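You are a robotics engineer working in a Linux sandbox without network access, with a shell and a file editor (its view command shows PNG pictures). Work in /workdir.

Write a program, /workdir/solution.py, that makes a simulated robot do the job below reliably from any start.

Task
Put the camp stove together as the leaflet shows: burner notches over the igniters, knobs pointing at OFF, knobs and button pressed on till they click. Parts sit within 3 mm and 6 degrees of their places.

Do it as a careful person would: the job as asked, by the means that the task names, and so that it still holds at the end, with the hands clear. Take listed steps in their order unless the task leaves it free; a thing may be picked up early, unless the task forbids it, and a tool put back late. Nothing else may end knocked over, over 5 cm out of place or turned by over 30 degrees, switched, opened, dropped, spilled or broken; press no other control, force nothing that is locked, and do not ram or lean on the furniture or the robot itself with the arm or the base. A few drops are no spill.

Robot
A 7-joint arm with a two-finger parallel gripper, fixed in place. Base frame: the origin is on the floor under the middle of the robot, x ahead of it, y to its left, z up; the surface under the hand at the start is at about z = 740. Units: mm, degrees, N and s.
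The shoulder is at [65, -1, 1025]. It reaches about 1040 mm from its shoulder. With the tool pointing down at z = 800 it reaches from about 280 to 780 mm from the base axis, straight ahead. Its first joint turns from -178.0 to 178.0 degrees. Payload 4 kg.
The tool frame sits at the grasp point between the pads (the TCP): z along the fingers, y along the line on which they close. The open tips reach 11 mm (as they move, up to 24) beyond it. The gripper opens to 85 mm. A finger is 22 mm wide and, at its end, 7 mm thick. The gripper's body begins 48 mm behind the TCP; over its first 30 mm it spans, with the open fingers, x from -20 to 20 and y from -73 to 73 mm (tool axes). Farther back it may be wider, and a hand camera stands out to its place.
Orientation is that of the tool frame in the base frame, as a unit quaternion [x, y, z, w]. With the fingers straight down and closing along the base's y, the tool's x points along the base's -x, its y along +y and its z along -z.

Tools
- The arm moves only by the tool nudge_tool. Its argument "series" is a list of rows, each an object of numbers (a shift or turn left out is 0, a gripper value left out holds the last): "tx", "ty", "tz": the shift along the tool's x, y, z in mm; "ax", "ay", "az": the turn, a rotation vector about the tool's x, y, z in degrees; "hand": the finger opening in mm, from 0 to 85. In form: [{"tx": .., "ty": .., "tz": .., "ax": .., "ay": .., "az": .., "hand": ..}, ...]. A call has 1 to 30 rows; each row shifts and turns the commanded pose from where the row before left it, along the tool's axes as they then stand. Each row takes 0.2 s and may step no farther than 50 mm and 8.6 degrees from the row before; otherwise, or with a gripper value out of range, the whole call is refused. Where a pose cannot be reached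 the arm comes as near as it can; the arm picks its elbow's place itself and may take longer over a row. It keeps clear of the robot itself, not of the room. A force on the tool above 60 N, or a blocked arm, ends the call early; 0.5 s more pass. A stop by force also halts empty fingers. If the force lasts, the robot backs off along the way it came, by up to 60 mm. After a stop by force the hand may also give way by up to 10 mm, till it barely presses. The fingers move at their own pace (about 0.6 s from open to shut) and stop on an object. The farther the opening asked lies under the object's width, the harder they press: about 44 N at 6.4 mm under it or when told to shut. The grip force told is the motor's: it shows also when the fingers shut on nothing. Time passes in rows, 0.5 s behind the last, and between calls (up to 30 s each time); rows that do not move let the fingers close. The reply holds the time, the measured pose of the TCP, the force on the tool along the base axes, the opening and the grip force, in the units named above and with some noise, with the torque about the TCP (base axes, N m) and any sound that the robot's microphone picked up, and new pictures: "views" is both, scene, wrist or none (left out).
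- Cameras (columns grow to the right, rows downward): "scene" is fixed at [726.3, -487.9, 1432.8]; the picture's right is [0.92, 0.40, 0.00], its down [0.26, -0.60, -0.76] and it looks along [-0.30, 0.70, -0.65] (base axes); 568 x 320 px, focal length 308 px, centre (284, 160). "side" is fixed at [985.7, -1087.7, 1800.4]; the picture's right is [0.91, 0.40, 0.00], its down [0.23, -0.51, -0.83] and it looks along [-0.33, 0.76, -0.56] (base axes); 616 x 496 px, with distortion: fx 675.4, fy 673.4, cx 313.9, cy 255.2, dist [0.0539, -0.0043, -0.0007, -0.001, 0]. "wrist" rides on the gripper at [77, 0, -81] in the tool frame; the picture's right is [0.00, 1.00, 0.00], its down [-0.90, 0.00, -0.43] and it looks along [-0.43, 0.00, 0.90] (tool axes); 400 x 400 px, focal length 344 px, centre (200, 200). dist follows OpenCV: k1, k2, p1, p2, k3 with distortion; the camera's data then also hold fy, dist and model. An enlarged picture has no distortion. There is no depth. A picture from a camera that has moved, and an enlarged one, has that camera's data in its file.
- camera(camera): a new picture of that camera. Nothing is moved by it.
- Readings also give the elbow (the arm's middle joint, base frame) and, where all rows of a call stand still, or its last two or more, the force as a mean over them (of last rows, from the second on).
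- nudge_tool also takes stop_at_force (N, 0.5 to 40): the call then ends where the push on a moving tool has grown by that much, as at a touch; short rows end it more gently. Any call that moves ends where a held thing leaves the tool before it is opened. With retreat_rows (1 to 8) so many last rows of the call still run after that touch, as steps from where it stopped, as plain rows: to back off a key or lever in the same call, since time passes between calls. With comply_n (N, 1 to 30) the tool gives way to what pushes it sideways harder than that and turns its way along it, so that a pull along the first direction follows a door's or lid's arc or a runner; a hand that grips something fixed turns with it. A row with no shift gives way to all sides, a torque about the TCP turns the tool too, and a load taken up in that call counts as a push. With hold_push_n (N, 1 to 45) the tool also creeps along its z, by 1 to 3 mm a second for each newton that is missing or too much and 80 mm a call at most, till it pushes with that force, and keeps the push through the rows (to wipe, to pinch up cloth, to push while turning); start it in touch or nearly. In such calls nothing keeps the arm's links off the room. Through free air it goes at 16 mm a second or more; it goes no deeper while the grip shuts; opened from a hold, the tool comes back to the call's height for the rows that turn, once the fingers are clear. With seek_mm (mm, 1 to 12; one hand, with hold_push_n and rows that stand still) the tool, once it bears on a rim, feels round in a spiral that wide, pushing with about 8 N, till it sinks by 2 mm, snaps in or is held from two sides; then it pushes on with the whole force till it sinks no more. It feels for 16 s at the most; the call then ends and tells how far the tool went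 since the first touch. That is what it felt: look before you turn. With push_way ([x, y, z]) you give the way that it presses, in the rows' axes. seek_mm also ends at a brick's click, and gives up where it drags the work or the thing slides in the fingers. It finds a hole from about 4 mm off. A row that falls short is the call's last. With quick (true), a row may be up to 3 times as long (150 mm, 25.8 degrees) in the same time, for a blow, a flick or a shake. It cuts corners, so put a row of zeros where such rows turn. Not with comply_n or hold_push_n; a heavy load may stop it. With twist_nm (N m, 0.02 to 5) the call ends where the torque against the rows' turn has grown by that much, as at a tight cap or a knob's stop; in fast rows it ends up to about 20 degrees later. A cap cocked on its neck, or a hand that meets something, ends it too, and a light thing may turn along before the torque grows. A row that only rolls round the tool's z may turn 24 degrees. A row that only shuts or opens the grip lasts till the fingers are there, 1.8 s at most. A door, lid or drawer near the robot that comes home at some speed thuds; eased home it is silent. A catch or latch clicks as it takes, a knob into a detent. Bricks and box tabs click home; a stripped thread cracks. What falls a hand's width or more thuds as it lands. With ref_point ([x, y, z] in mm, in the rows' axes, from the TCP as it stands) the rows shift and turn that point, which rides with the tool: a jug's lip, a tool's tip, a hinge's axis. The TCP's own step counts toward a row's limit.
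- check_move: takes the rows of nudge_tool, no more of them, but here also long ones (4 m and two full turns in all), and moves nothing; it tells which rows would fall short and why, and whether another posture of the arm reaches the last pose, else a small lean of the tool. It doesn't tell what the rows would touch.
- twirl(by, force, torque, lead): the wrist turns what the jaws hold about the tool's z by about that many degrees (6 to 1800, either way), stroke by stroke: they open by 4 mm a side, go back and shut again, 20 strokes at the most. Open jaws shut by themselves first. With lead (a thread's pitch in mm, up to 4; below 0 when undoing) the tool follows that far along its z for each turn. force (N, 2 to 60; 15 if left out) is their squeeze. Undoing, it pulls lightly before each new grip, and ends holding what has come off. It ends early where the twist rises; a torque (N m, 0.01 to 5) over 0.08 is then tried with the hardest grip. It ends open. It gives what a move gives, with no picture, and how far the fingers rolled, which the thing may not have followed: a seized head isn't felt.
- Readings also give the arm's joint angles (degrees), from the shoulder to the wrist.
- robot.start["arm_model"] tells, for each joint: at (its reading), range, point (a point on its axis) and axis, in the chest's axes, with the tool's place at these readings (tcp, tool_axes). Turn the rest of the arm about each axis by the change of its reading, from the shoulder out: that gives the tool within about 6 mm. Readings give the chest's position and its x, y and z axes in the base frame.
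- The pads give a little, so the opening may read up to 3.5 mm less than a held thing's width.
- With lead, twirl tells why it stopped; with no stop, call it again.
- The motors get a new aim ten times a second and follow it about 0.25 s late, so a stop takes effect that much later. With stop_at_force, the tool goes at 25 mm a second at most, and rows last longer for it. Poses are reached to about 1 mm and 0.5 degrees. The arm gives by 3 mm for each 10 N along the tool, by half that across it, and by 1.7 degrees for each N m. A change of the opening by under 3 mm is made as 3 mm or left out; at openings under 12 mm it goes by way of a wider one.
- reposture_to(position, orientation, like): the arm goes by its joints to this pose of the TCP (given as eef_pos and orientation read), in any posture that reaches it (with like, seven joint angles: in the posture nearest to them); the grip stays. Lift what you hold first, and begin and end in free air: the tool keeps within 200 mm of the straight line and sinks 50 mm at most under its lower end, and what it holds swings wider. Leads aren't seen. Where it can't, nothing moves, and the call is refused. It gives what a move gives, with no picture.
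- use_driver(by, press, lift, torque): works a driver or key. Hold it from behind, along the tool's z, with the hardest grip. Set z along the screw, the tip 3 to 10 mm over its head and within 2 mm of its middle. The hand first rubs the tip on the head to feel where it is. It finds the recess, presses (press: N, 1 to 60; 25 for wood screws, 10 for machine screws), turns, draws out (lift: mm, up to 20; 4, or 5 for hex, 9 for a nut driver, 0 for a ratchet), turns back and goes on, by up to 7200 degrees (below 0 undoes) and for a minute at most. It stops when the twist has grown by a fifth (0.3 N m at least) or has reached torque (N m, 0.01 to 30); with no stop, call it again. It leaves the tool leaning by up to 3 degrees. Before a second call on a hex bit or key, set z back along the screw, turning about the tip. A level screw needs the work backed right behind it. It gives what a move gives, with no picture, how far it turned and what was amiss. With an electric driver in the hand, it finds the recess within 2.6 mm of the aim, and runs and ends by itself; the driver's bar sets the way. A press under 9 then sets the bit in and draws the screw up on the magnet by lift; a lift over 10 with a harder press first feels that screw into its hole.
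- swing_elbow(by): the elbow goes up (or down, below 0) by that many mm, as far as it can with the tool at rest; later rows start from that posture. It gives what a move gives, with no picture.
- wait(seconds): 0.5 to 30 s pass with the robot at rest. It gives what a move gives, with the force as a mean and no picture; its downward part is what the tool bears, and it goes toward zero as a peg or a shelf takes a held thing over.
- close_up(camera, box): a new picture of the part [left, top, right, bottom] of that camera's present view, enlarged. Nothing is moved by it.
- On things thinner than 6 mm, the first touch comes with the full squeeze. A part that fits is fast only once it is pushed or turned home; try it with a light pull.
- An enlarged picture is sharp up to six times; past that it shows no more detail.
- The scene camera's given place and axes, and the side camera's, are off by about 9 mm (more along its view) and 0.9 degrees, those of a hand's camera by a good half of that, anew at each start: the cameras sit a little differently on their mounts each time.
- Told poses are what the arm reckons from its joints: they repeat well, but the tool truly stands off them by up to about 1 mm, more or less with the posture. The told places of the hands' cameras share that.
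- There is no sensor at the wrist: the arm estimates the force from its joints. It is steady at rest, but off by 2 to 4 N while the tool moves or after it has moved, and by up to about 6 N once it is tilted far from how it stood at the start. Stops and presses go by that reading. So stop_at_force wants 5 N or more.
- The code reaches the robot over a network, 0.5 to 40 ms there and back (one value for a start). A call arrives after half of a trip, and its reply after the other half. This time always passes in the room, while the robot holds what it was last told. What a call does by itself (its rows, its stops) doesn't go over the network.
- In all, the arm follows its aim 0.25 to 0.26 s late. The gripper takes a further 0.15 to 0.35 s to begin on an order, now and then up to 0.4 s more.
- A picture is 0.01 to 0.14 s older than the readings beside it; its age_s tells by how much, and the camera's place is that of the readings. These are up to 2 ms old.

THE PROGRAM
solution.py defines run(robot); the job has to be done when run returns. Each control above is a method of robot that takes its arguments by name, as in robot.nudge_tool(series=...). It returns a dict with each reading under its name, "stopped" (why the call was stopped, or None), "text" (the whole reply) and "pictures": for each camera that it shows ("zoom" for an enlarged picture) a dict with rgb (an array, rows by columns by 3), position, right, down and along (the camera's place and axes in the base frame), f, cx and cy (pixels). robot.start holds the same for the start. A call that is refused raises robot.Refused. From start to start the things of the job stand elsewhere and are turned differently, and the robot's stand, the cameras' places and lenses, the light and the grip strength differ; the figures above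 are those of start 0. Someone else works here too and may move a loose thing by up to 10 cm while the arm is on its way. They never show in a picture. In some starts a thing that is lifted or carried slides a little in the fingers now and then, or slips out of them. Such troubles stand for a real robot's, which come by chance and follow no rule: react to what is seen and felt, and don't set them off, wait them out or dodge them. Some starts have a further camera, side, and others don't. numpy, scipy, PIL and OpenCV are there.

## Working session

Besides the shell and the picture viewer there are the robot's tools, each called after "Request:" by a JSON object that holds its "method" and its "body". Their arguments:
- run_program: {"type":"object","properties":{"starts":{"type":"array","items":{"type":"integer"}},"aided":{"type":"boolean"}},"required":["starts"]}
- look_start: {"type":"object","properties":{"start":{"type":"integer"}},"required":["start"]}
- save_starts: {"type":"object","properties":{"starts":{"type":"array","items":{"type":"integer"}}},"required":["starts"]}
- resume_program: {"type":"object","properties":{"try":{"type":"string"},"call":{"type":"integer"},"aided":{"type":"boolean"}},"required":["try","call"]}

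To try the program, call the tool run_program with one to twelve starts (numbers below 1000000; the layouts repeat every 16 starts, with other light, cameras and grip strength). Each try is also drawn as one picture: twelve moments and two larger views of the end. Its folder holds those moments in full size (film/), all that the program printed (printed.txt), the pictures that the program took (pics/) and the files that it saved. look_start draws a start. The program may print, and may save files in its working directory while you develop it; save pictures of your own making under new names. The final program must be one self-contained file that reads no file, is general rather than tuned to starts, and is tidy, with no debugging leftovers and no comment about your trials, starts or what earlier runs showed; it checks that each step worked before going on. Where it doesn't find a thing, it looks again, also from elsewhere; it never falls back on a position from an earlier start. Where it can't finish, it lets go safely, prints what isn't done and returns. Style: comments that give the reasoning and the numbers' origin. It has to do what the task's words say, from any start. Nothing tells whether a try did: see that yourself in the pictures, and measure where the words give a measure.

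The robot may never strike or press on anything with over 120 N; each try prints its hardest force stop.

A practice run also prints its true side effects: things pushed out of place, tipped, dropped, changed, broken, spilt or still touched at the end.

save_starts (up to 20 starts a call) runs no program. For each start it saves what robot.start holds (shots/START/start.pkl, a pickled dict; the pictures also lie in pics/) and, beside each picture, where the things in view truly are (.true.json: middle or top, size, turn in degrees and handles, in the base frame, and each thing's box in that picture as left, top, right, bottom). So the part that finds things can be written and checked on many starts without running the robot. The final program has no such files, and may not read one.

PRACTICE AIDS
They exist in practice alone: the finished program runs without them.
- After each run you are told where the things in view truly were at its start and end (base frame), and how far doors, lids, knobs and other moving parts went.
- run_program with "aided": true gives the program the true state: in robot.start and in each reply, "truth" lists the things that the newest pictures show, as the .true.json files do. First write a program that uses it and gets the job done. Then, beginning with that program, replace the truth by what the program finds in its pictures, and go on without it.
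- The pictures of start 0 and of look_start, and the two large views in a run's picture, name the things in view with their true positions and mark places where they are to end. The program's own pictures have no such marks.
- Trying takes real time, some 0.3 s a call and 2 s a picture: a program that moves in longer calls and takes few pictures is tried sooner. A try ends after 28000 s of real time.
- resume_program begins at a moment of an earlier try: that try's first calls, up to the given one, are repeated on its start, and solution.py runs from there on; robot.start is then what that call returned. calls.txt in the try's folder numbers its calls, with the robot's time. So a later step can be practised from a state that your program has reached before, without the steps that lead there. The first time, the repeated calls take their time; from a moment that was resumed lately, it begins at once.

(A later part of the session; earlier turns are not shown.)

View /tmp/sc0.png

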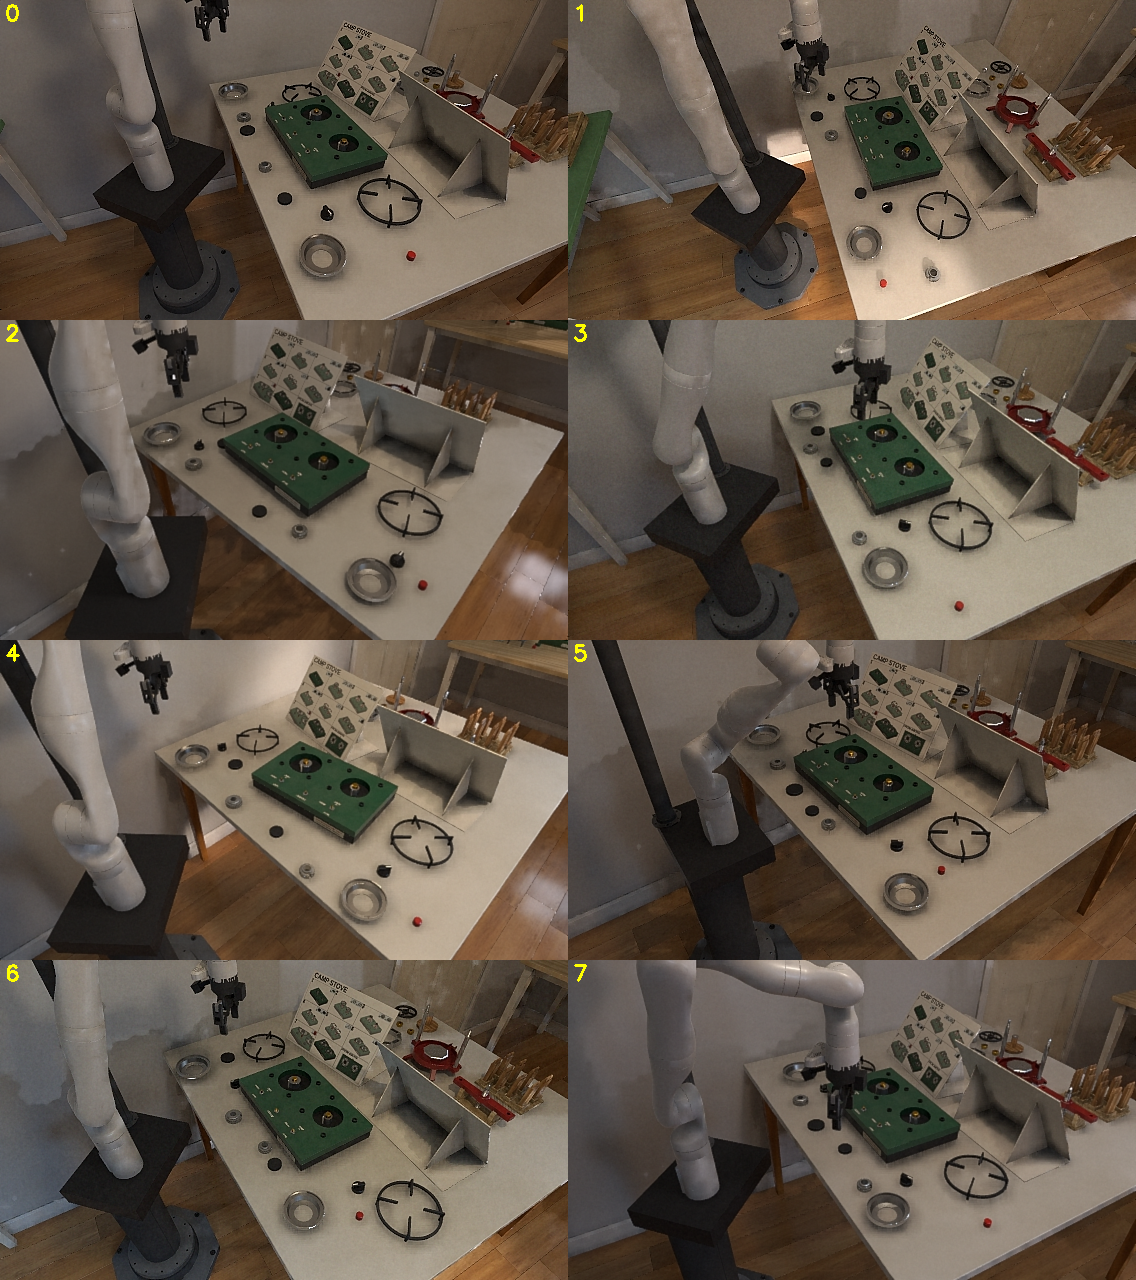

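View /tmp/sc1.png

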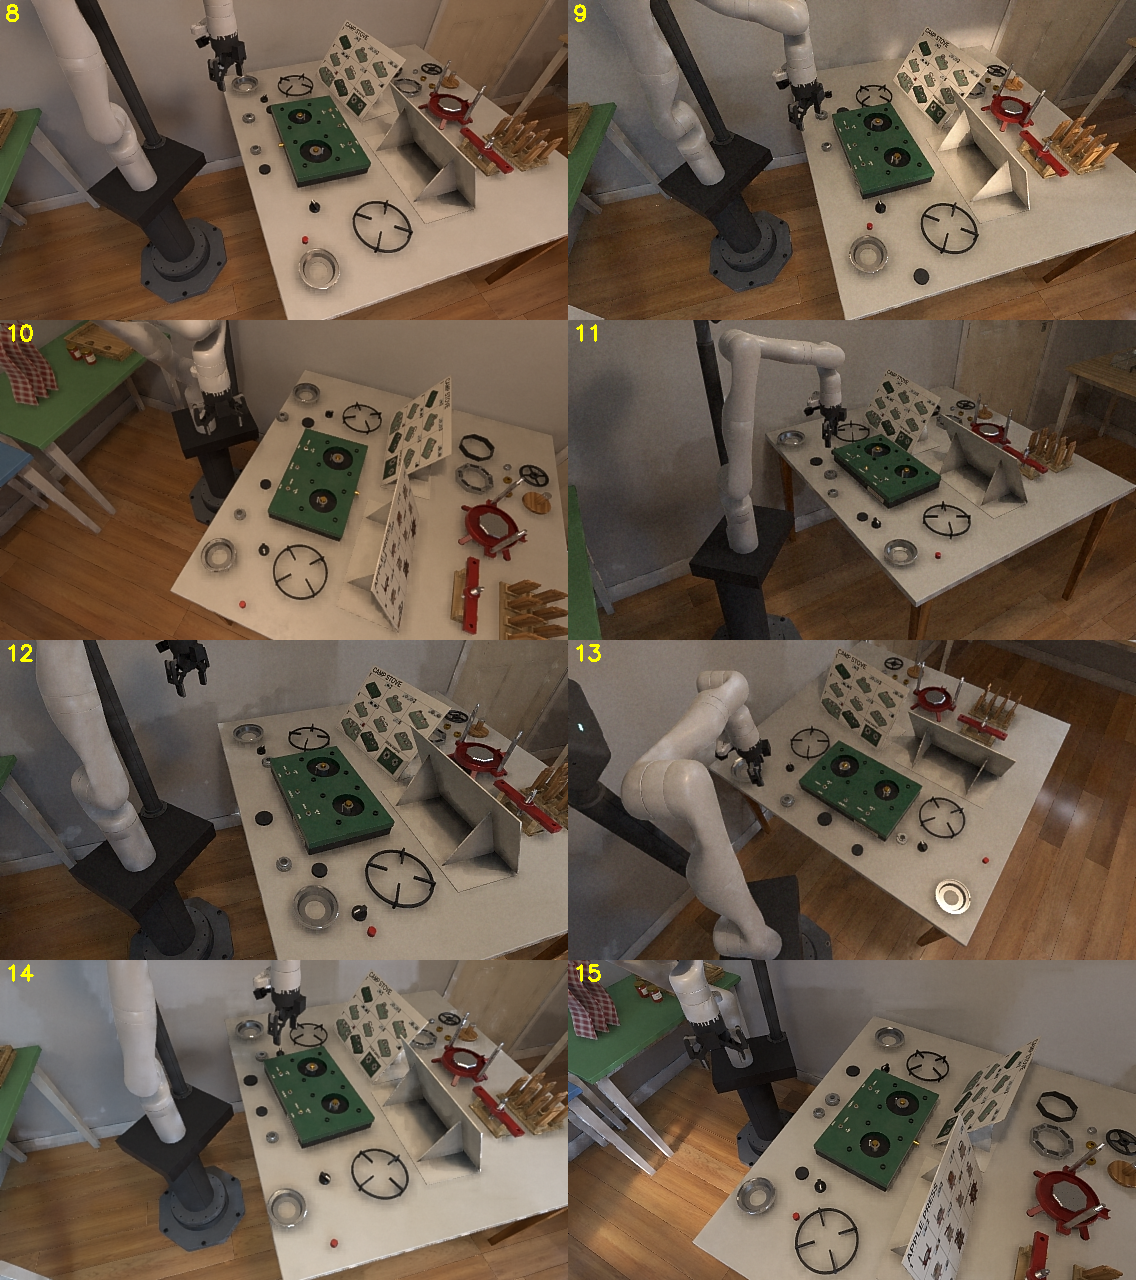

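```bash
mkdir -p /workdir/dev; cd /workdir; cat > dev/base.py <<'EOF'
import numpy as np, cv2, pickle, time
from scipy.spatial.transform import Rotation as Rot

def down(yaw):
    """tool pointing down, tool x along base azimuth yaw (deg)"""
    a=np.radians(yaw)
    x=np.array([np.cos(a),np.sin(a),0]); z=np.array([0,0,-1.]); y=np.cross(z,x)
    return np.column_stack([x,y,z])

class Arm:
    def __init__(s,robot):
        s.r=robot; s.last=robot.start; s.n=0; s.shots=[]
    @property
    def p(s): return np.array(s.last['eef_pos'],float)
    @property
    def R(s): return Rot.from_quat(s.last['orientation']).as_matrix()
    def rows(s,p,R,step=45,astep=8,p0=None,R0=None):
        p0=s.p if p0 is None else p0; R0=s.R if R0 is None else R0
        rv=Rot.from_matrix(R0.T@R).as_rotvec()
        n=int(max(1,np.ceil(np.linalg.norm(p-p0)/step),np.ceil(np.degrees(np.linalg.norm(rv))/astep)))
        out=[];Rc=R0
        for i in range(n):
            t=Rc.T@(p-p0)/n; a=np.degrees(rv)/n
            out.append(dict(tx=t[0],ty=t[1],tz=t[2],ax=a[0],ay=a[1],az=a[2]))
            Rc=Rc@Rot.from_rotvec(rv/n).as_matrix()
        return [{k:float(v) for k,v in r.items()} for r in out]
    def nudge(s,rows,**k):
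        s.last=s.r.nudge_tool(series=rows,**k)
        return s.last
    def go(s,p,R=None,hand=None,step=45,**k):
        p=np.array(p,float); R=s.R if R is None else R
        rows=s.rows(p,R,step)
        if hand is not None: rows[0]['hand']=hand
        for i in range(0,len(rows),30):
            s.nudge(rows[i:i+30],**k)
        e=s.p-p; ea=np.degrees(Rot.from_matrix(R@s.R.T).as_rotvec())
        print('go',p.round(1),'err',e.round(1),ea.round(1),'F',s.last['ft_force'],'w',s.last['gripper_width'],s.last['gripper_force'],'q',s.last['joint angles'],s.last['stopped'],'t',s.last['clock'])
        return s.last
    def shot(s,name,cam='wrist',box=None):
        r=s.r.camera(camera=cam) if box is None else s.r.close_up(camera=cam,box=[float(b) for b in box])
        pic=list(r['pictures'].values())[0]
        pic=dict(pic); pic['p']=s.p; pic['R']=s.R; pic['truth']=r.get('truth'); pic['width']=s.last['gripper_width']
        pickle.dump(pic,open(f'{name}.pkl','wb'))
        cv2.imwrite(f'{name}.png',pic['rgb'][:,:,::-1])
        return pic
def project(pic,P):
    d=np.asarray(P,float)-pic['position']
    z=d@pic['along']
    return np.stack([pic['cx']+pic['f']*(d@pic['right'])/z,pic['cy']+pic['f']*(d@pic['down'])/z],-1)
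EOF
cat > dev/e1.py <<'EOF'
def run(robot):
    A=Arm(robot)
    print(robot.start['truth'])
    A.shot('leaf_side','side',[345,80,490,215])
    A.shot('leaf_scene','scene',[310,15,420,125])
    # view of stove from above
    yaw=47+180
    c=np.array([468,401.])
    u=np.array([np.cos(np.radians(47)),np.sin(np.radians(47))]); v=np.array([-u[1],u[0]])
    A.go([*(c-u*80),1100],down(yaw))
    print(A.last['text'])
    p=A.shot('stove_hi')
    print({k:v for k,v in p.items() if k!='rgb'})
    z=A.shot('stove_hi_z','wrist',[100,100,300,300])
    print({k:v for k,v in z.items() if k!='rgb'}, z['rgb'].shape)
    R=down(yaw)@Rot.from_rotvec([0,np.radians(-25),0]).as_matrix()
    A.go([*(c+v*100-u*50),1080],R)
    A.shot('leaf_w')
    A.shot('leaf_w1','wrist',[0,0,200,200])
    A.shot('leaf_w2','wrist',[200,0,400,200])
    A.shot('leaf_w3','wrist',[0,200,200,400])
    A.shot('leaf_w4','wrist',[200,200,400,400])
EOF
cat dev/base.py dev/e1.py > solution.py
```

```text
(no output)
```

Request:
{"method": "run_program", "body": {"starts": [0], "aided": true}}

```text
start 0: the program ran to its end; ended at 4 s after 11 calls; force stops 0; side effects: none; picture: runs/002_start0/film.png
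truly, at the start (base frame, mm): camp stove middle [468.0, 401.0, 782.0], turned -43.0 degrees; large drip bowl middle [-22.0, 587.0, 753.0], turned -127.0 degrees; large burner head middle [122.0, 431.0, 750.0], turned 39.0 degrees; large flame cap middle [181.0, 358.0, 746.0], turned -8.0 degrees; pan support middle [276.0, 686.0, 761.0], turned 38.0 degrees; small drip bowl middle [629.0, -50.0, 753.0], turned -90.0 degrees; small burner head middle [343.0, 195.0, 750.0], turned -105.0 degrees; small flame cap middle [461.0, 94.0, 746.0], turned -56.0 degrees; pan support middle [746.0, 202.0, 761.0], turned -33.0 degrees; stove knob middle [193.0, 547.0, 754.0], turned -177.0 degrees; stove knob middle [596.0, 88.0, 754.0], turned -132.0 degrees; igniter button middle [831.0, 45.0, 749.0], turned 158.0 degrees
truly, at the end (base frame, mm): camp stove middle [468.0, 401.0, 782.0], turned -43.0 degrees; large drip bowl middle [-22.0, 587.0, 753.0], turned -127.0 degrees; large burner head middle [122.0, 431.0, 750.0], turned 39.0 degrees; large flame cap middle [181.0, 358.0, 746.0], turned -8.0 degrees; pan support middle [276.0, 686.0, 761.0], turned 38.0 degrees; small drip bowl middle [629.0, -50.0, 753.0], turned -90.0 degrees; small burner head middle [343.0, 195.0, 750.0], turned -105.0 degrees; small flame cap middle [461.0, 94.0, 746.0], turned -56.0 degrees; pan support middle [746.0, 202.0, 761.0], turned -33.0 degrees; stove knob middle [193.0, 547.0, 754.0], turned -177.0 degrees; stove knob middle [596.0, 88.0, 754.0], turned -132.0 degrees; igniter button middle [831.0, 45.0, 749.0], turned 158.0 degrees
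 'igniter button', 'centre': [831.0, 45.0, 749.0], 'size': [20.0, 20.0, 18.0], 'yaw': 158.0, 'tilt': 0, 'foot_top_z': [740.0, 758.0]}], 'width': 85.3}
{'position': array([ 361.2,  286.1, 1180.6]), 'right': array([-7.300e-01,  6.835e-01, -3.000e-04]), 'down': array([0.6166, 0.6587, 0.4313]), 'along': array([ 0.295 ,  0.3147, -0.9022]), 'f': 688.6, 'cx': 200.0, 'cy': 200.0, 'age_s': 0.043, 'p': array([ 414.1,  342.6, 1100.2]), 'R': array([[-0.68296649, -0.73044496,  0.00263186],
       [-0.73044897,  0.68296649, -0.00103873],
       [-0.00103873, -0.00263186, -0.999996  ]]), 'truth': [{'name': 'camp stove', 'centre': [468.0, 401.0, 782.0], 'size': [420.0, 287.0, 83.0], 'yaw': -43.0, 'tilt': 0, 'foot_top_z': [740.0, 823.0]}, {'name': 'large drip bowl', 'centre': [-22.0, 587.0, 753.0], 'size': [134.0, 134.0, 27.0], 'yaw': -127.0, 'tilt': 0, 'foot_top_z': [740.0, 767.0]}, {'name': 'large burner head', 'centre': [122.0, 431.0, 750.0], 'size': [57.0, 58.0, 20.0], 'yaw': 39.0, 'tilt': 0, 'foot_top_z': [740.0, 760.0]}, {'name': 'large flame cap', 'centre': [181.0, 358.0, 746.0], 'size': [59.0, 59.0, 11.0], 'yaw': -8.0, 'tilt': 0, 'foot_top_z': [740.0, 751.0]}, {'name': 'pan support', 'centre': [276.0, 686.0, 761.0], 'size': [177.0, 177.0, 41.0], 'yaw': 38.0, 'tilt': 0, 'foot_top_z': [740.0, 781.0]}, {'name': 'small drip bowl', 'centre': [629.0, -50.0, 753.0], 'size': [115.0, 115.0, 27.0], 'yaw': -90.0, 'tilt': 0, 'foot_top_z': [740.0, 767.0]}, {'name': 'small burner head', 'centre': [343.0, 195.0, 750.0], 'size': [44.0, 44.0, 20.0], 'yaw': -105.0, 'tilt': 0, 'foot_top_z': [740.0, 760.0]}, {'name': 'small flame cap', 'centre': [461.0, 94.0, 746.0], 'size': [45.0, 45.0, 11.0], 'yaw': -56.0, 'tilt': 0, 'foot_top_z': [740.0, 751.0]}, {'name': 'pan support', 'centre': [746.0, 202.0, 761.0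], 'size': [177.0, 177.0, 41.0], 'yaw': -33.0, 'tilt': 0, 'foot_top_z': [740.0, 781.0]}, {'name': 'stove knob', 'centre': [193.0, 547.0, 754.0], 'size': [37.0, 37.0, 27.0], 'yaw': -177.0, 'tilt': 0, 'foot_top_z': [740.0, 767.0]}, {'name': 'stove knob', 'centre': [596.0, 88.0, 754.0], 'size': [37.0, 37.0, 27.0], 'yaw': -132.0, 'tilt': 0, 'foot_top_z': [740.0, 767.0]}, {'name': 'igniter button', 'centre': [831.0, 45.0, 749.0], 'size': [20.0, 20.0, 18.0], 'yaw': 158.0, 'tilt': 0, 'foot_top_z': [740.0, 758.0]}], 'width': 85.3} (400, 400, 3)
go [ 360.8  432.6 1080. ] err [-0.6 -1.   0.4] [-0.1 -0.   0.2] F [0.6, -2.1, 0.3] w 85.3 0.0 q [37.8, 14.3, -25.6, 90.7, 15.3, 52.7, 158.7] None t 3.8
```

```bash
cd /workdir/runs/002_start0; ls -R . | head -70; cat calls.txt; cut -c1-300 printed.txt; python3 -c "
import cv2,numpy as np
n=['leaf_side','leaf_scene','stove_hi','stove_hi_z','leaf_w','leaf_w1','leaf_w2','leaf_w3','leaf_w4']
ims=[cv2.imread(x+'.png') for x in n]
print([i.shape for i in ims])
ims=[cv2.resize(i,(500,500),interpolation=cv2.INTER_CUBIC) for i in ims]
cv2.imwrite('/tmp/a.png',np.vstack([np.hstack(ims[i*3:i*3+3]) for i in range(3)]))
"
```

```text
.:
calls.txt
film
film.png
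leaf_scene.pkl
leaf_scene.png
leaf_side.pkl
leaf_side.png
leaf_w.pkl
leaf_w.png
leaf_w1.pkl
leaf_w1.png
leaf_w2.pkl
leaf_w2.png
leaf_w3.pkl
leaf_w3.png
leaf_w4.pkl
leaf_w4.png
pics
printed.txt
solution.py
stove_hi.pkl
stove_hi.png
stove_hi_z.pkl
stove_hi_z.png

./film:
00_0s.png
01_0s.png
02_0s.png
03_0s.png
04_0s.png
05_0s.png
06_4s.png
07_4s.png
08_4s.png
09_4s.png
10_4s.png
11_4s.png

./pics:
000_scene.json
000_scene.png
000_side.json
000_side.png
000_wrist.json
000_wrist.png
001_zoom.json
001_zoom.png
002_zoom.json
002_zoom.png
004_wrist.json
004_wrist.png
005_zoom.json
005_zoom.png
007_wrist.json
007_wrist.png
008_zoom.json
008_zoom.png
009_zoom.json
009_zoom.png
010_zoom.json
010_zoom.png
011_zoom.json
011_zoom.png
1 0.0 s close_up
2 0.1 s close_up
3 2.4 s nudge_tool
4 2.5 s camera
5 2.5 s close_up
6 3.8 s nudge_tool
7 3.8 s camera
8 3.9 s close_up
9 3.9 s close_up
10 3.9 s close_up
11 4.0 s close_up
[{'name': 'camp stove', 'centre': [468.0, 401.0, 782.0], 'size': [420.0, 287.0, 83.0], 'yaw': -43.0, 'tilt': 0, 'foot_top_z': [740.0, 823.0]}, {'name': 'large drip bowl', 'centre': [-22.0, 587.0, 753.0], 'size': [134.0, 134.0, 27.0], 'yaw': -127.0, 'tilt': 0, 'foot_top_z': [740.0, 767.0]}, {'name': 
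go [ 413.4  342.5 1100. ] err [0.7 0.1 0.2] [0.1 0.2 0.1] F [0.2, -0.4, -0.4] w 85.3 0.0 q [31.1, 26.8, -23.1, 63.8, 10.3, 91.2, 175.2] None t 2.4
clock: 2.4
eef_pos: [414.1, 342.6, 1100.2]
orientation: [-0.398, 0.917, -0.001, 0.001]
ft_force: [0.2, -0.4, -0.4]
moment: [-0.08, 0.07, -0.08]
gripper_width: 85.3
gripper_force: 0.0
joint angles: [31.1, 26.8, -23.1, 63.8, 10.3, 91.2, 175.2]
elbow: [224.0, 92.0, 1402.1]
joints allow a turn about the tool's z of: [360.0, 0.0]
chest position: [-0.1, 0.0, 1024.6]
chest axes: [[1.0, 0.0, 0.0], [0.0, 1.0, 0.0], [0.0, 0.0, 1.0]]
{'position': array([ 361.3,  286.3, 1180.5]), 'right': array([-7.300e-01,  6.835e-01, -2.000e-04]), 'down': array([0.6165, 0.6585, 0.4317]), 'along': array([ 0.2952,  0.315 , -0.902 ]), 'f': 344.3, 'cx': 200.0, 'cy': 200.0, 'age_s': 0.046, 'p': array([ 414.1,  342.6, 1100.2]), 'R': array([[-0.682966
       [-0.73044897,  0.68296649, -0.00103873],
       [-0.00103873, -0.00263186, -0.999996  ]]), 'truth': [{'name': 'camp stove', 'centre': [468.0, 401.0, 782.0], 'size': [420.0, 287.0, 83.0], 'yaw': -43.0, 'tilt': 0, 'foot_top_z': [740.0, 823.0]}, {'name': 'large drip bowl', 'centre': [-22.0, 587.0, 753.0], 'size': [134.0, 134.0, 27.0], 'yaw': 
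{'position': array([ 361.2,  286.1, 1180.6]), 'right': array([-7.300e-01,  6.835e-01, -3.000e-04]), 'down': array([0.6166, 0.6587, 0.4313]), 'along': array([ 0.295 ,  0.3147, -0.9022]), 'f': 688.6, 'cx': 200.0, 'cy': 200.0, 'age_s': 0.043, 'p': array([ 414.1,  342.6, 1100.2]), 'R': array([[-0.682966
       [-0.73044897,  0.68296649, -0.00103873],
       [-0.00103873, -0.00263186, -0.999996  ]]), 'truth': [{'name': 'camp stove', 'centre': [468.0, 401.0, 782.0], 'size': [420.0, 287.0, 83.0], 'yaw': -43.0, 'tilt': 0, 'foot_top_z': [740.0, 823.0]}, {'name': 'large drip bowl', 'centre': [-22.0, 587.0, 753.0], 'size': [134.0, 134.0, 27.0], 'yaw': 
go [ 360.8  432.6 1080. ] err [-0.6 -1.   0.4] [-0.1 -0.   0.2] F [0.6, -2.1, 0.3] w 85.3 0.0 q [37.8, 14.3, -25.6, 90.7, 15.3, 52.7, 158.7] None t 3.8
[(500, 616, 3), (320, 568, 3), (400, 400, 3), (400, 400, 3), (400, 400, 3), (400, 400, 3), (400, 400, 3), (400, 400, 3), (400, 400, 3)]
```

View /tmp/a.png

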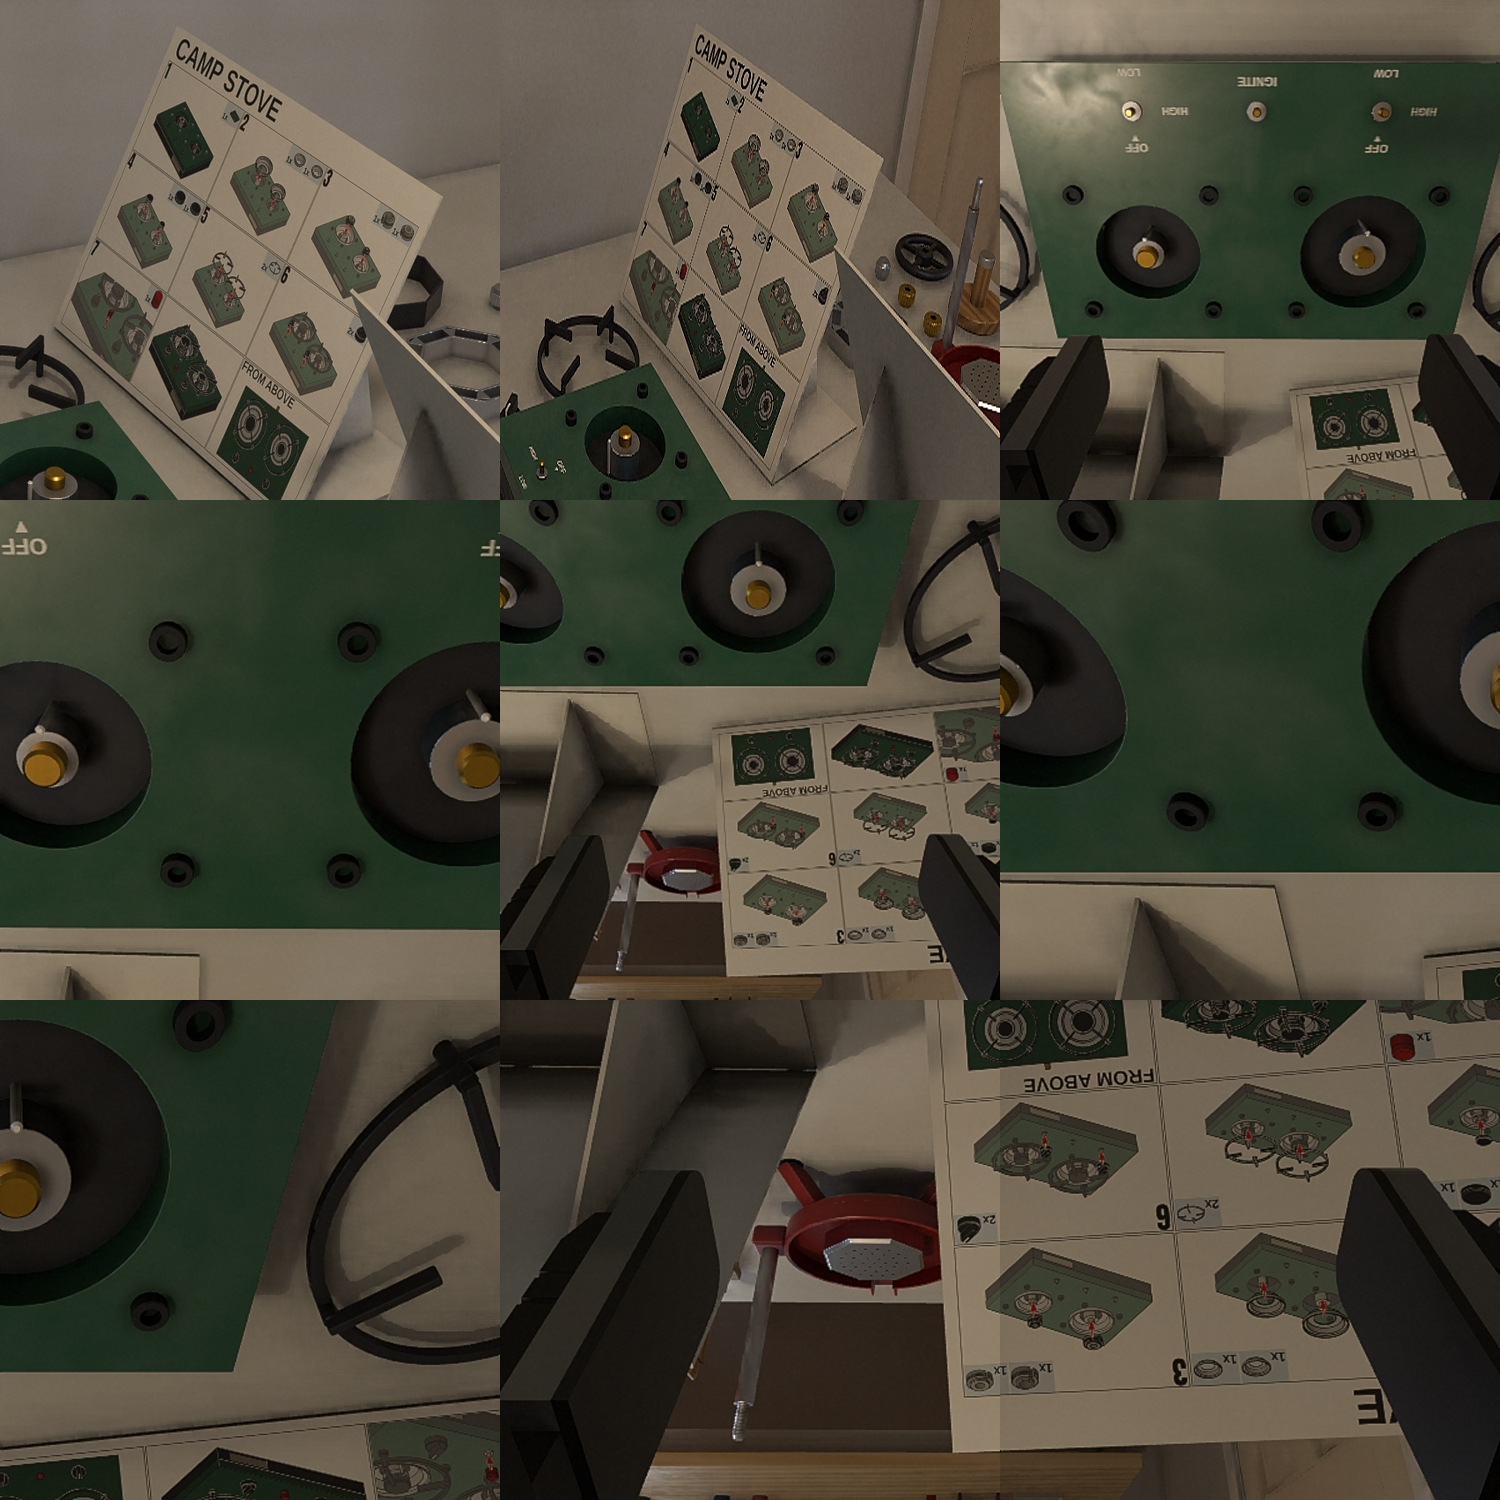

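```bash
cd /workdir; cat >> dev/base.py <<'EOF'
CAM_T=np.array([77,0,-81.])
_a=np.arctan2(0.4305,0.9026)
CAM_R=np.column_stack([[0,1,0],[-np.cos(_a),0,-np.sin(_a)],[-np.sin(_a),0,np.cos(_a)]])
def view_pose(target,dist,yaw,tilt):
    """tool x azimuth yaw; tool tilted about its y by tilt (25.5: camera straight down)"""
    R=down(yaw)@Rot.from_rotvec([0,np.radians(tilt),0]).as_matrix()
    al=R@CAM_R[:,2]
    return np.array(target,float)-al*dist-R@CAM_T,R
def zoom_on(A,name,P,rad):
    pic=dict(position=A.p+A.R@CAM_T,right=A.R@CAM_R[:,0],down=A.R@CAM_R[:,1],along=A.R@CAM_R[:,2],f=344.3,cx=200,cy=200)
    uv=project(pic,P); h=min(200,max(33.4,rad*344.3/((P-pic['position'])@pic['along'])))
    uv=np.clip(uv,h,400-h)
    return A.shot(name,'wrist',[uv[0]-h,uv[1]-h,uv[0]+h,uv[1]+h])
EOF
cat > dev/e2.py <<'EOF'
def run(robot):
    A=Arm(robot)
    T=robot.start['truth']
    c=np.array([468,401.])
    u=np.array([np.cos(np.radians(47)),np.sin(np.radians(47))]); v=np.array([-u[1],u[0]])
    A.go([*(c-u*80),1100],down(47+90))
    A.go([*(c-u*80),1100],down(47))
    R=down(47)@Rot.from_rotvec([0,np.radians(70),0]).as_matrix()
    print(R)
    A.go([*(c+v*140-u*50),1060],R)
    A.shot('leaf_w')
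    for i in range(3):
        for j in range(3):
            A.shot(f'leaf_w{i}{j}','wrist',[50+j*100,20+i*100,150+j*100,120+i*100])
    A.go([*(c-u*80),1100],down(47))
    for k,t in enumerate(T):
        if k==0: continue
        P=np.array(t['centre']); az=np.degrees(np.arctan2(P[1],P[0]-60))
        rad=t['size'][0]*0.65
        for nm,tilt,dist in (('top',25.5,260 if rad>60 else 220),('obl',0,220),('low',-25,230)):
            p,R=view_pose(P,dist,az+(0 if nm=='top' else 80),tilt)
            if nm=='top': A.go([p[0],p[1],1000],R)
            A.go(p,R)
            zoom_on(A,f'p{k}_{nm}',P,rad)
        A.go([p[0],p[1],1000],down(az+40))
EOF
cat dev/base.py dev/e2.py > solution.py
```

```text
(no output)
```

Request:
{"method": "run_program", "body": {"starts": [0], "aided": true}}

```text
start 0: the program ran to its end; ended at 133 s after 102 calls; force stops 0; side effects: none; picture: runs/003_start0/film.png
truly, at the start (base frame, mm): camp stove middle [468.0, 401.0, 782.0], turned -43.0 degrees; large drip bowl middle [-22.0, 587.0, 753.0], turned -127.0 degrees; large burner head middle [122.0, 431.0, 750.0], turned 39.0 degrees; large flame cap middle [181.0, 358.0, 746.0], turned -8.0 degrees; pan support middle [276.0, 686.0, 761.0], turned 38.0 degrees; small drip bowl middle [629.0, -50.0, 753.0], turned -90.0 degrees; small burner head middle [343.0, 195.0, 750.0], turned -105.0 degrees; small flame cap middle [461.0, 94.0, 746.0], turned -56.0 degrees; pan support middle [746.0, 202.0, 761.0], turned -33.0 degrees; stove knob middle [193.0, 547.0, 754.0], turned -177.0 degrees; stove knob middle [596.0, 88.0, 754.0], turned -132.0 degrees; igniter button middle [831.0, 45.0, 749.0], turned 158.0 degrees
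truly, at the end (base frame, mm): camp stove middle [468.0, 401.0, 782.0], turned -43.0 degrees; large drip bowl middle [-22.0, 587.0, 753.0], turned -127.0 degrees; large burner head middle [122.0, 431.0, 750.0], turned 39.0 degrees; large flame cap middle [181.0, 358.0, 746.0], turned -8.0 degrees; pan support middle [276.0, 686.0, 761.0], turned 38.0 degrees; small drip bowl middle [629.0, -50.0, 753.0], turned -90.0 degrees; small burner head middle [343.0, 195.0, 750.0], turned -105.0 degrees; small flame cap middle [461.0, 94.0, 746.0], turned -56.0 degrees; pan support middle [746.0, 202.0, 761.0], turned -33.0 degrees; stove knob middle [193.0, 547.0, 754.0], turned -177.0 degrees; stove knob middle [596.0, 88.0, 754.0], turned -132.0 degrees; igniter button middle [831.0, 45.0, 749.0], turned 158.0 degrees; press leaflet middle [849.0, 439.0, 873.0], turned 135.0 degrees
.4, 100.2, 76.3] None t 99.9
go [ 737.8  275.  1000. ] err [   2.5  -50.3 -114.7] [  0.9   0.2 -37.6] F [-0.1, -0.7, 0.5] w 85.3 0.0 q [18.5, 77.0, -45.8, 1.1, 46.5, 101.9, 74.8] None t 100.8
go [ 184.8  513.3 1000. ] err [ 1.2  2.  -0.2] [-0.1  0.3  0.3] F [0.8, -0.9, -0.3] w 85.3 0.1 q [38.7, 25.3, -53.2, 100.4, 36.7, 42.6, -31.4] None t 105.1
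go [184.8 513.3 867.7] err [-0.  -0.5 -0.5] [-0.2 -0.2 -0.1] F [0.4, -1.9, 1.4] w 85.3 0.1 q [51.8, 33.4, -34.2, 112.7, 58.5, 21.4, -53.1] None t 106.3
go [176.8 554.1 871.6] err [0.3 0.6 1. ] [ 0.1 -0.  -0. ] F [-0.1, -1.4, 0.0] w 85.3 0.0 q [50.5, 59.0, -63.1, 73.1, 51.5, 77.3, 44.8] None t 109.9
go [125.7 576.5 859.4] err [-0.4  0.  -0.6] [ 0.1  0.1 -0. ] F [-0.1, -0.3, -0.2] w 85.3 0.1 q [76.9, 63.4, -48.5, 57.7, 59.3, 94.8, 36.9] None t 111.6
go [ 125.7  576.5 1000. ] err [ 0.9 -0.6  0.5] [ 0.1 -0.1  0.2] F [0.3, -1.9, -0.3] w 85.3 0.0 q [61.8, 49.6, -56.7, 56.2, 39.4, 90.8, 10.4] None t 113.4
go [ 561.8   82.4 1000. ] err [ 0.1  1.8 -2.6] [ 0.1 -0.2 -0.2] F [0.4, -1.5, 0.2] w 85.3 0.0 q [-21.9, 18.8, -40.7, 104.4, 23.9, 37.6, -21.0] None t 117.6
go [561.8  82.4 867.7] err [ 1.3 -0.9  0.4] [-0.1 -0.1  0. ] F [-0.5, -0.7, 0.5] w 85.3 0.0 q [-5.7, 28.6, -19.8, 116.1, 41.0, 14.4, -38.4] None t 119.5
go [596.2 105.7 871.6] err [ 0.2  0.8 -0.2] [ 0.   0.2 -0.3] F [-2.2, -1.5, -0.6] w 85.3 0.2 q [-15.6, 53.0, -54.4, 78.6, 43.7, 70.2, 47.3] None t 122.3
go [596.9 161.4 859.4] err [ 0.1 -0.4  0.3] [ 0.2 -0.   0.3] F [-1.5, 0.5, -0.5] w 85.3 0.0 q [11.1, 59.0, -41.2, 63.4, 52.5, 89.8, 36.2] None t 123.8
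go [ 596.9  161.4 1000. ] err [-0.5  0.1  0.1] [-0.4 -0.  -0.1] F [-0.1, -1.2, -1.5] w 85.3 0.1 q [-4.9, 44.2, -48.4, 62.1, 31.2, 85.6, 12.8] None t 125.5
go [ 796.4   43.  1000. ] err [-0.  -0.5 -0.1] [-0.1 -0.1 -0.2] F [-0.3, -1.4, 0.9] w 85.3 0.0 q [-10.8, 48.7, -35.9, 53.1, 32.9, 60.2, -15.8] None t 127.6
go [796.4  43.  862.7] err [ 0.9 -0.5  0.5] [-0.   0.   0.3] F [0.8, -1.3, -0.1] w 85.3 0.0 q [-10.9, 55.2, -31.3, 66.0, 38.9, 41.9, -24.0] None t 129.1
go [833.1  62.6 866.6] err [-12.5  -6.4  -1.9] [-5.8  6.7 23.8] F [-0.5, -0.1, -0.1] w 85.3 0.0 q [1.5, 77.8, -42.6, 4.6, 38.4, 90.7, 54.6] None t 131.5
go [839.5 118.  854.4] err [-20.  -59.3   9.8] [-29.   14.5  21.8] F [-0.8, -0.3, 0.9] w 85.3 0.1 q [2.4, 78.4, -42.3, 2.7, 38.9, 91.8, 55.3] None t 132.4
go [ 839.5  118.  1000. ] err [ -20.5  -58.8 -131. ] [ -2.5   8.1 -16. ] F [-1.0, -1.0, 0.4] w 85.3 0.0 q [2.5, 77.9, -42.2, 2.9, 38.8, 92.0, 54.7] None t 133.2
```

```bash
cd /workdir; cat > dev/mont.py <<'EOF'
import sys,cv2,numpy as np
def mont(out,files,cols,size=500,gain=1.0,gamma=1.0):
    ims=[]
    for f in files:
        im=cv2.imread(f) if isinstance(f,str) else f
        s=size/max(im.shape[:2]); im=cv2.resize(im,None,fx=s,fy=s,interpolation=cv2.INTER_CUBIC)
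        im=(255*np.clip(im/255.*gain,0,1)**gamma).astype(np.uint8)
        c=np.zeros((size,size,3),np.uint8); c[:im.shape[0],:im.shape[1]]=im[:size,:size]
        if isinstance(f,str): cv2.putText(c,f.split('/')[-1][:-4],(4,16),0,0.5,(0,255,255),1)
        ims.append(c)
    while len(ims)%cols: ims.append(np.zeros_like(ims[0]))
    cv2.imwrite(out,np.vstack([np.hstack(ims[i:i+cols]) for i in range(0,len(ims),cols)]))
if __name__=='__main__':
    mont(sys.argv[1],sys.argv[4:],int(sys.argv[2]),int(sys.argv[3]),1.15,0.7)
EOF
cd runs/003_start0; python3 ../../dev/mont.py /tmp/a.png 3 450 leaf_w??.png;  python3 ../../dev/mont.py /tmp/b.png 3 450 p{1,2,3}_{top,obl,low}.png; python3 ../../dev/mont.py /tmp/c.png 3 450 p{4,6,9}_{top,obl,low}.png; python3 ../../dev/mont.py /tmp/d.png 3 450 p{5,10,11}_{top,obl,low}.png; cut -c1-200 printed.txt | head -30
```

```text
go [ 413.4  342.5 1100. ] err [0.4 0.1 0. ] [-0.2 -0.2  0.1] F [-0.7, -0.2, 0.0] w 85.3 0.0 q [53.3, 25.1, 16.4, 64.8, -7.1, 91.0, 98.5] None t 2.1
go [ 413.4  342.5 1100. ] err [ 0.5 -0.2  0.3] [0.3 0.2 0.2] F [-0.4, -0.8, 1.1] w 85.3 0.0 q [64.6, 26.9, 36.5, 65.3, -15.3, 92.3, 15.0] None t 5.1
[[ 0.23325718  0.7313537   0.64086883]
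 [ 0.2501377  -0.68199836  0.68724768]
 [ 0.93969262  0.         -0.34202014]]
go [ 331.5  459.9 1060. ] err [-0.4 -0.3  0.2] [-0.1  0.1 -0.5] F [2.3, -3.1, 1.4] w 85.3 0.0 q [17.1, 42.9, -84.6, 134.5, 127.8, 79.6, -122.5] None t 12.1
go [ 413.4  342.5 1100. ] err [-1.1 -0.2  0. ] [-0.3 -0.1  0.1] F [-1.1, -0.5, -0.4] w 85.3 0.1 q [10.6, 47.8, -89.5, 63.3, 50.7, 106.8, -33.1] None t 15.2
go [ -17.2  552.7 1000. ] err [ 1.2  0.2 -1.7] [0.  0.2 0. ] F [1.3, -0.8, 0.9] w 85.3 0.0 q [52.8, 46.4, -83.2, 95.2, 66.1, 64.0, -49.9] None t 18.6
go [-17.2 552.7 906.7] err [-0.7 -0.8 -0.6] [ 0.5 -0.2  0. ] F [0.7, -1.8, 1.4] w 85.3 0.0 q [55.6, 51.6, -74.5, 103.4, 76.6, 54.6, -60.0] None t 19.8
go [-39.7 587.6 870.6] err [-0.   0.5  0.5] [-0.  -0.1  0.2] F [-0.4, -0.7, 1.1] w 85.3 0.1 q [72.5, 69.4, -79.2, 65.4, 66.8, 89.1, 42.0] None t 23.2
go [-95.4 589.6 858.4] err [18.5 -7.2  1.7] [-0.3 -2.7  0.4] F [0.3, -0.9, -0.1] w 85.3 0.1 q [92.3, 70.0, -66.8, 54.9, 73.6, 101.7, 36.8] stopped in row 4: the arm was blocked (forearm on something o
go [ -95.4  589.6 1000. ] err [0.1 0.1 0.1] [-0.  -0.1 -0.1] F [0.0, -1.0, -0.7] w 85.3 0.1 q [84.4, 59.3, -75.0, 46.4, 57.7, 100.9, 8.3] None t 27.4
go [ 117.1  396.7 1000. ] err [-0.1 -0.9 -0.3] [-0.   0.  -0.2] F [0.1, -0.8, 0.0] w 85.3 0.1 q [10.7, 32.3, -100.7, 120.5, 56.3, 53.2, -55.2] None t 29.7
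go [117.1 396.7 863.7] err [0.  0.7 0.5] [0.  0.1 0.4] F [0.2, -0.7, 1.5] w 85.3 0.0 q [35.4, 33.4, -63.6, 134.4, 90.4, 32.2, -88.3] None t 31.1
go [105.2 436.5 867.6] err [-0.2 -0.   0. ] [ 0.2 -0.1 -0.2] F [-0.5, -0.7, 0.1] w 85.3 0.1 q [41.9, 60.1, -81.9, 101.3, 61.3, 77.5, 24.2] None t 34.2
go [ 52.2 453.9 855.4] err [ 0.6 -0.1 -0. ] [-0.1  0.   0.3] F [-0.4, -2.5, -1.0] w 85.3 0.1 q [71.7, 60.1, -65.8, 88.8, 63.2, 94.2, 12.8] None t 35.6
go [  52.2  453.9 1000. ] err [-0.1 -0.5 -0.3] [ 0.1 -0.1 -0.3] F [0.1, 1.0, -1.4] w 85.3 0.1 q [49.7, 44.4, -79.5, 86.1, 43.6, 85.4, -7.4] None t 38.1
go [ 169.9  325.2 1000. ] err [-1.1 -0.3 -1.4] [-0.3  0.1  0.1] F [-0.1, -0.7, -0.4] w 85.3 0.0 q [-21.9, 23.8, -114.5, 128.3, 44.8, 44.2, -46.7] None t 40.4
go [169.9 325.2 859.7] err [-0.2  0.3  0.2] [ 0.1 -0.3  0.1] F [-0.6, -1.4, 0.7] w 85.3 0.0 q [21.8, 27.9, -64.4, 144.0, 99.7, 27.7, -100.5] None t 42.2
go [165.5 366.5 863.6] err [ 0.6 -0.3 -0.5] [-0.1  0.1 -0.4] F [-0.5, -1.5, -0.6] w 85.3 0.0 q [27.3, 54.9, -81.7, 112.8, 59.3, 70.7, 19.6] None t 45.3
go [116.6 393.2 851.4] err [-0.5  0.1  0.8] [0.2 0.2 0.3] F [-0.5, 0.1, 0.0] w 85.3 0.0 q [61.0, 55.7, -64.8, 99.9, 59.1, 88.8, 5.6] None t 46.7
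go [ 116.6  393.2 1000. ] err [0.6 0.5 0.1] [-0.5 -0.3 -0. ] F [0.1, -0.2, 0.0] w 85.3 0.1 q [32.3, 37.4, -81.6, 96.8, 37.7, 78.9, -8.5] None t 48.4
go [ 265.6  653.  1000. ] err [ 0.3 -1.1 -2.1] [ 0.5  0.1 -0. ] F [1.1, -2.3, 0.8] w 85.3 0.1 q [45.9, 49.0, -60.3, 67.9, 54.0, 62.4, -31.0] None t 50.6
go [265.6 653.  914.7] err [-0.1  0.9  1.2] [-0.2  0.  -0.1] F [-0.4, -1.6, 0.6] w 85.3 0.4 q [45.8, 53.0, -55.9, 76.3, 60.1, 51.6, -38.3] None t 51.5
go [260.3 694.2 878.6] err [-0.2 -2.4  0.2] [-0.7 -0.2  2. ] F [-0.1, -0.8, -0.1] w 85.3 0.0 q [72.9, 77.4, -61.9, 3.3, 60.9, 100.4, 74.7] None t 55.2
go [210.8 719.9 866.4] err [ 46.  -27.3  11.4] [-12.2 -20.8   1.9] F [-0.3, -0.6, -0.4] w 85.3 0.0 q [74.1, 77.6, -61.0, 2.2, 61.7, 100.7, 74.6] None t 56.0
go [ 210.8  719.9 1000. ] err [  42.7  -27.6 -113.9] [  0.    1.3 -35.7] F [-0.3, -0.4, -0.8] w 85.3 0.0 q [74.8, 77.2, -60.7, 1.1, 61.6, 101.5, 72.6] None t 56.9
go [ 594.5  -47.  1000. ] err [1.  0.3 0.1] [-0.2  0.1 -0. ] F [0.0, -1.6, -0.8] w 85.3 0.1 q [-45.5, 28.7, -59.2, 99.1, 41.8, 45.2, -34.9] None t 62.2
go [594.5 -47.  906.7] err [-0.4  0.2  0.2] [ 0.1  0.1 -0.1] F [-0.1, -1.2, 0.7] w 85.3 0.0 q [-37.1, 33.4, -46.7, 108.3, 55.1, 31.3, -48.3] None t 63.3
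go [633.6 -32.9 870.6] err [-0.4  0.2  0.1] [ 0.   0.  -0.1] F [-0.6, -1.9, 0.2] w 85.3 0.1 q [-30.5, 60.7, -64.9, 71.3, 53.6, 78.9, 44.5] None t 66.2
```

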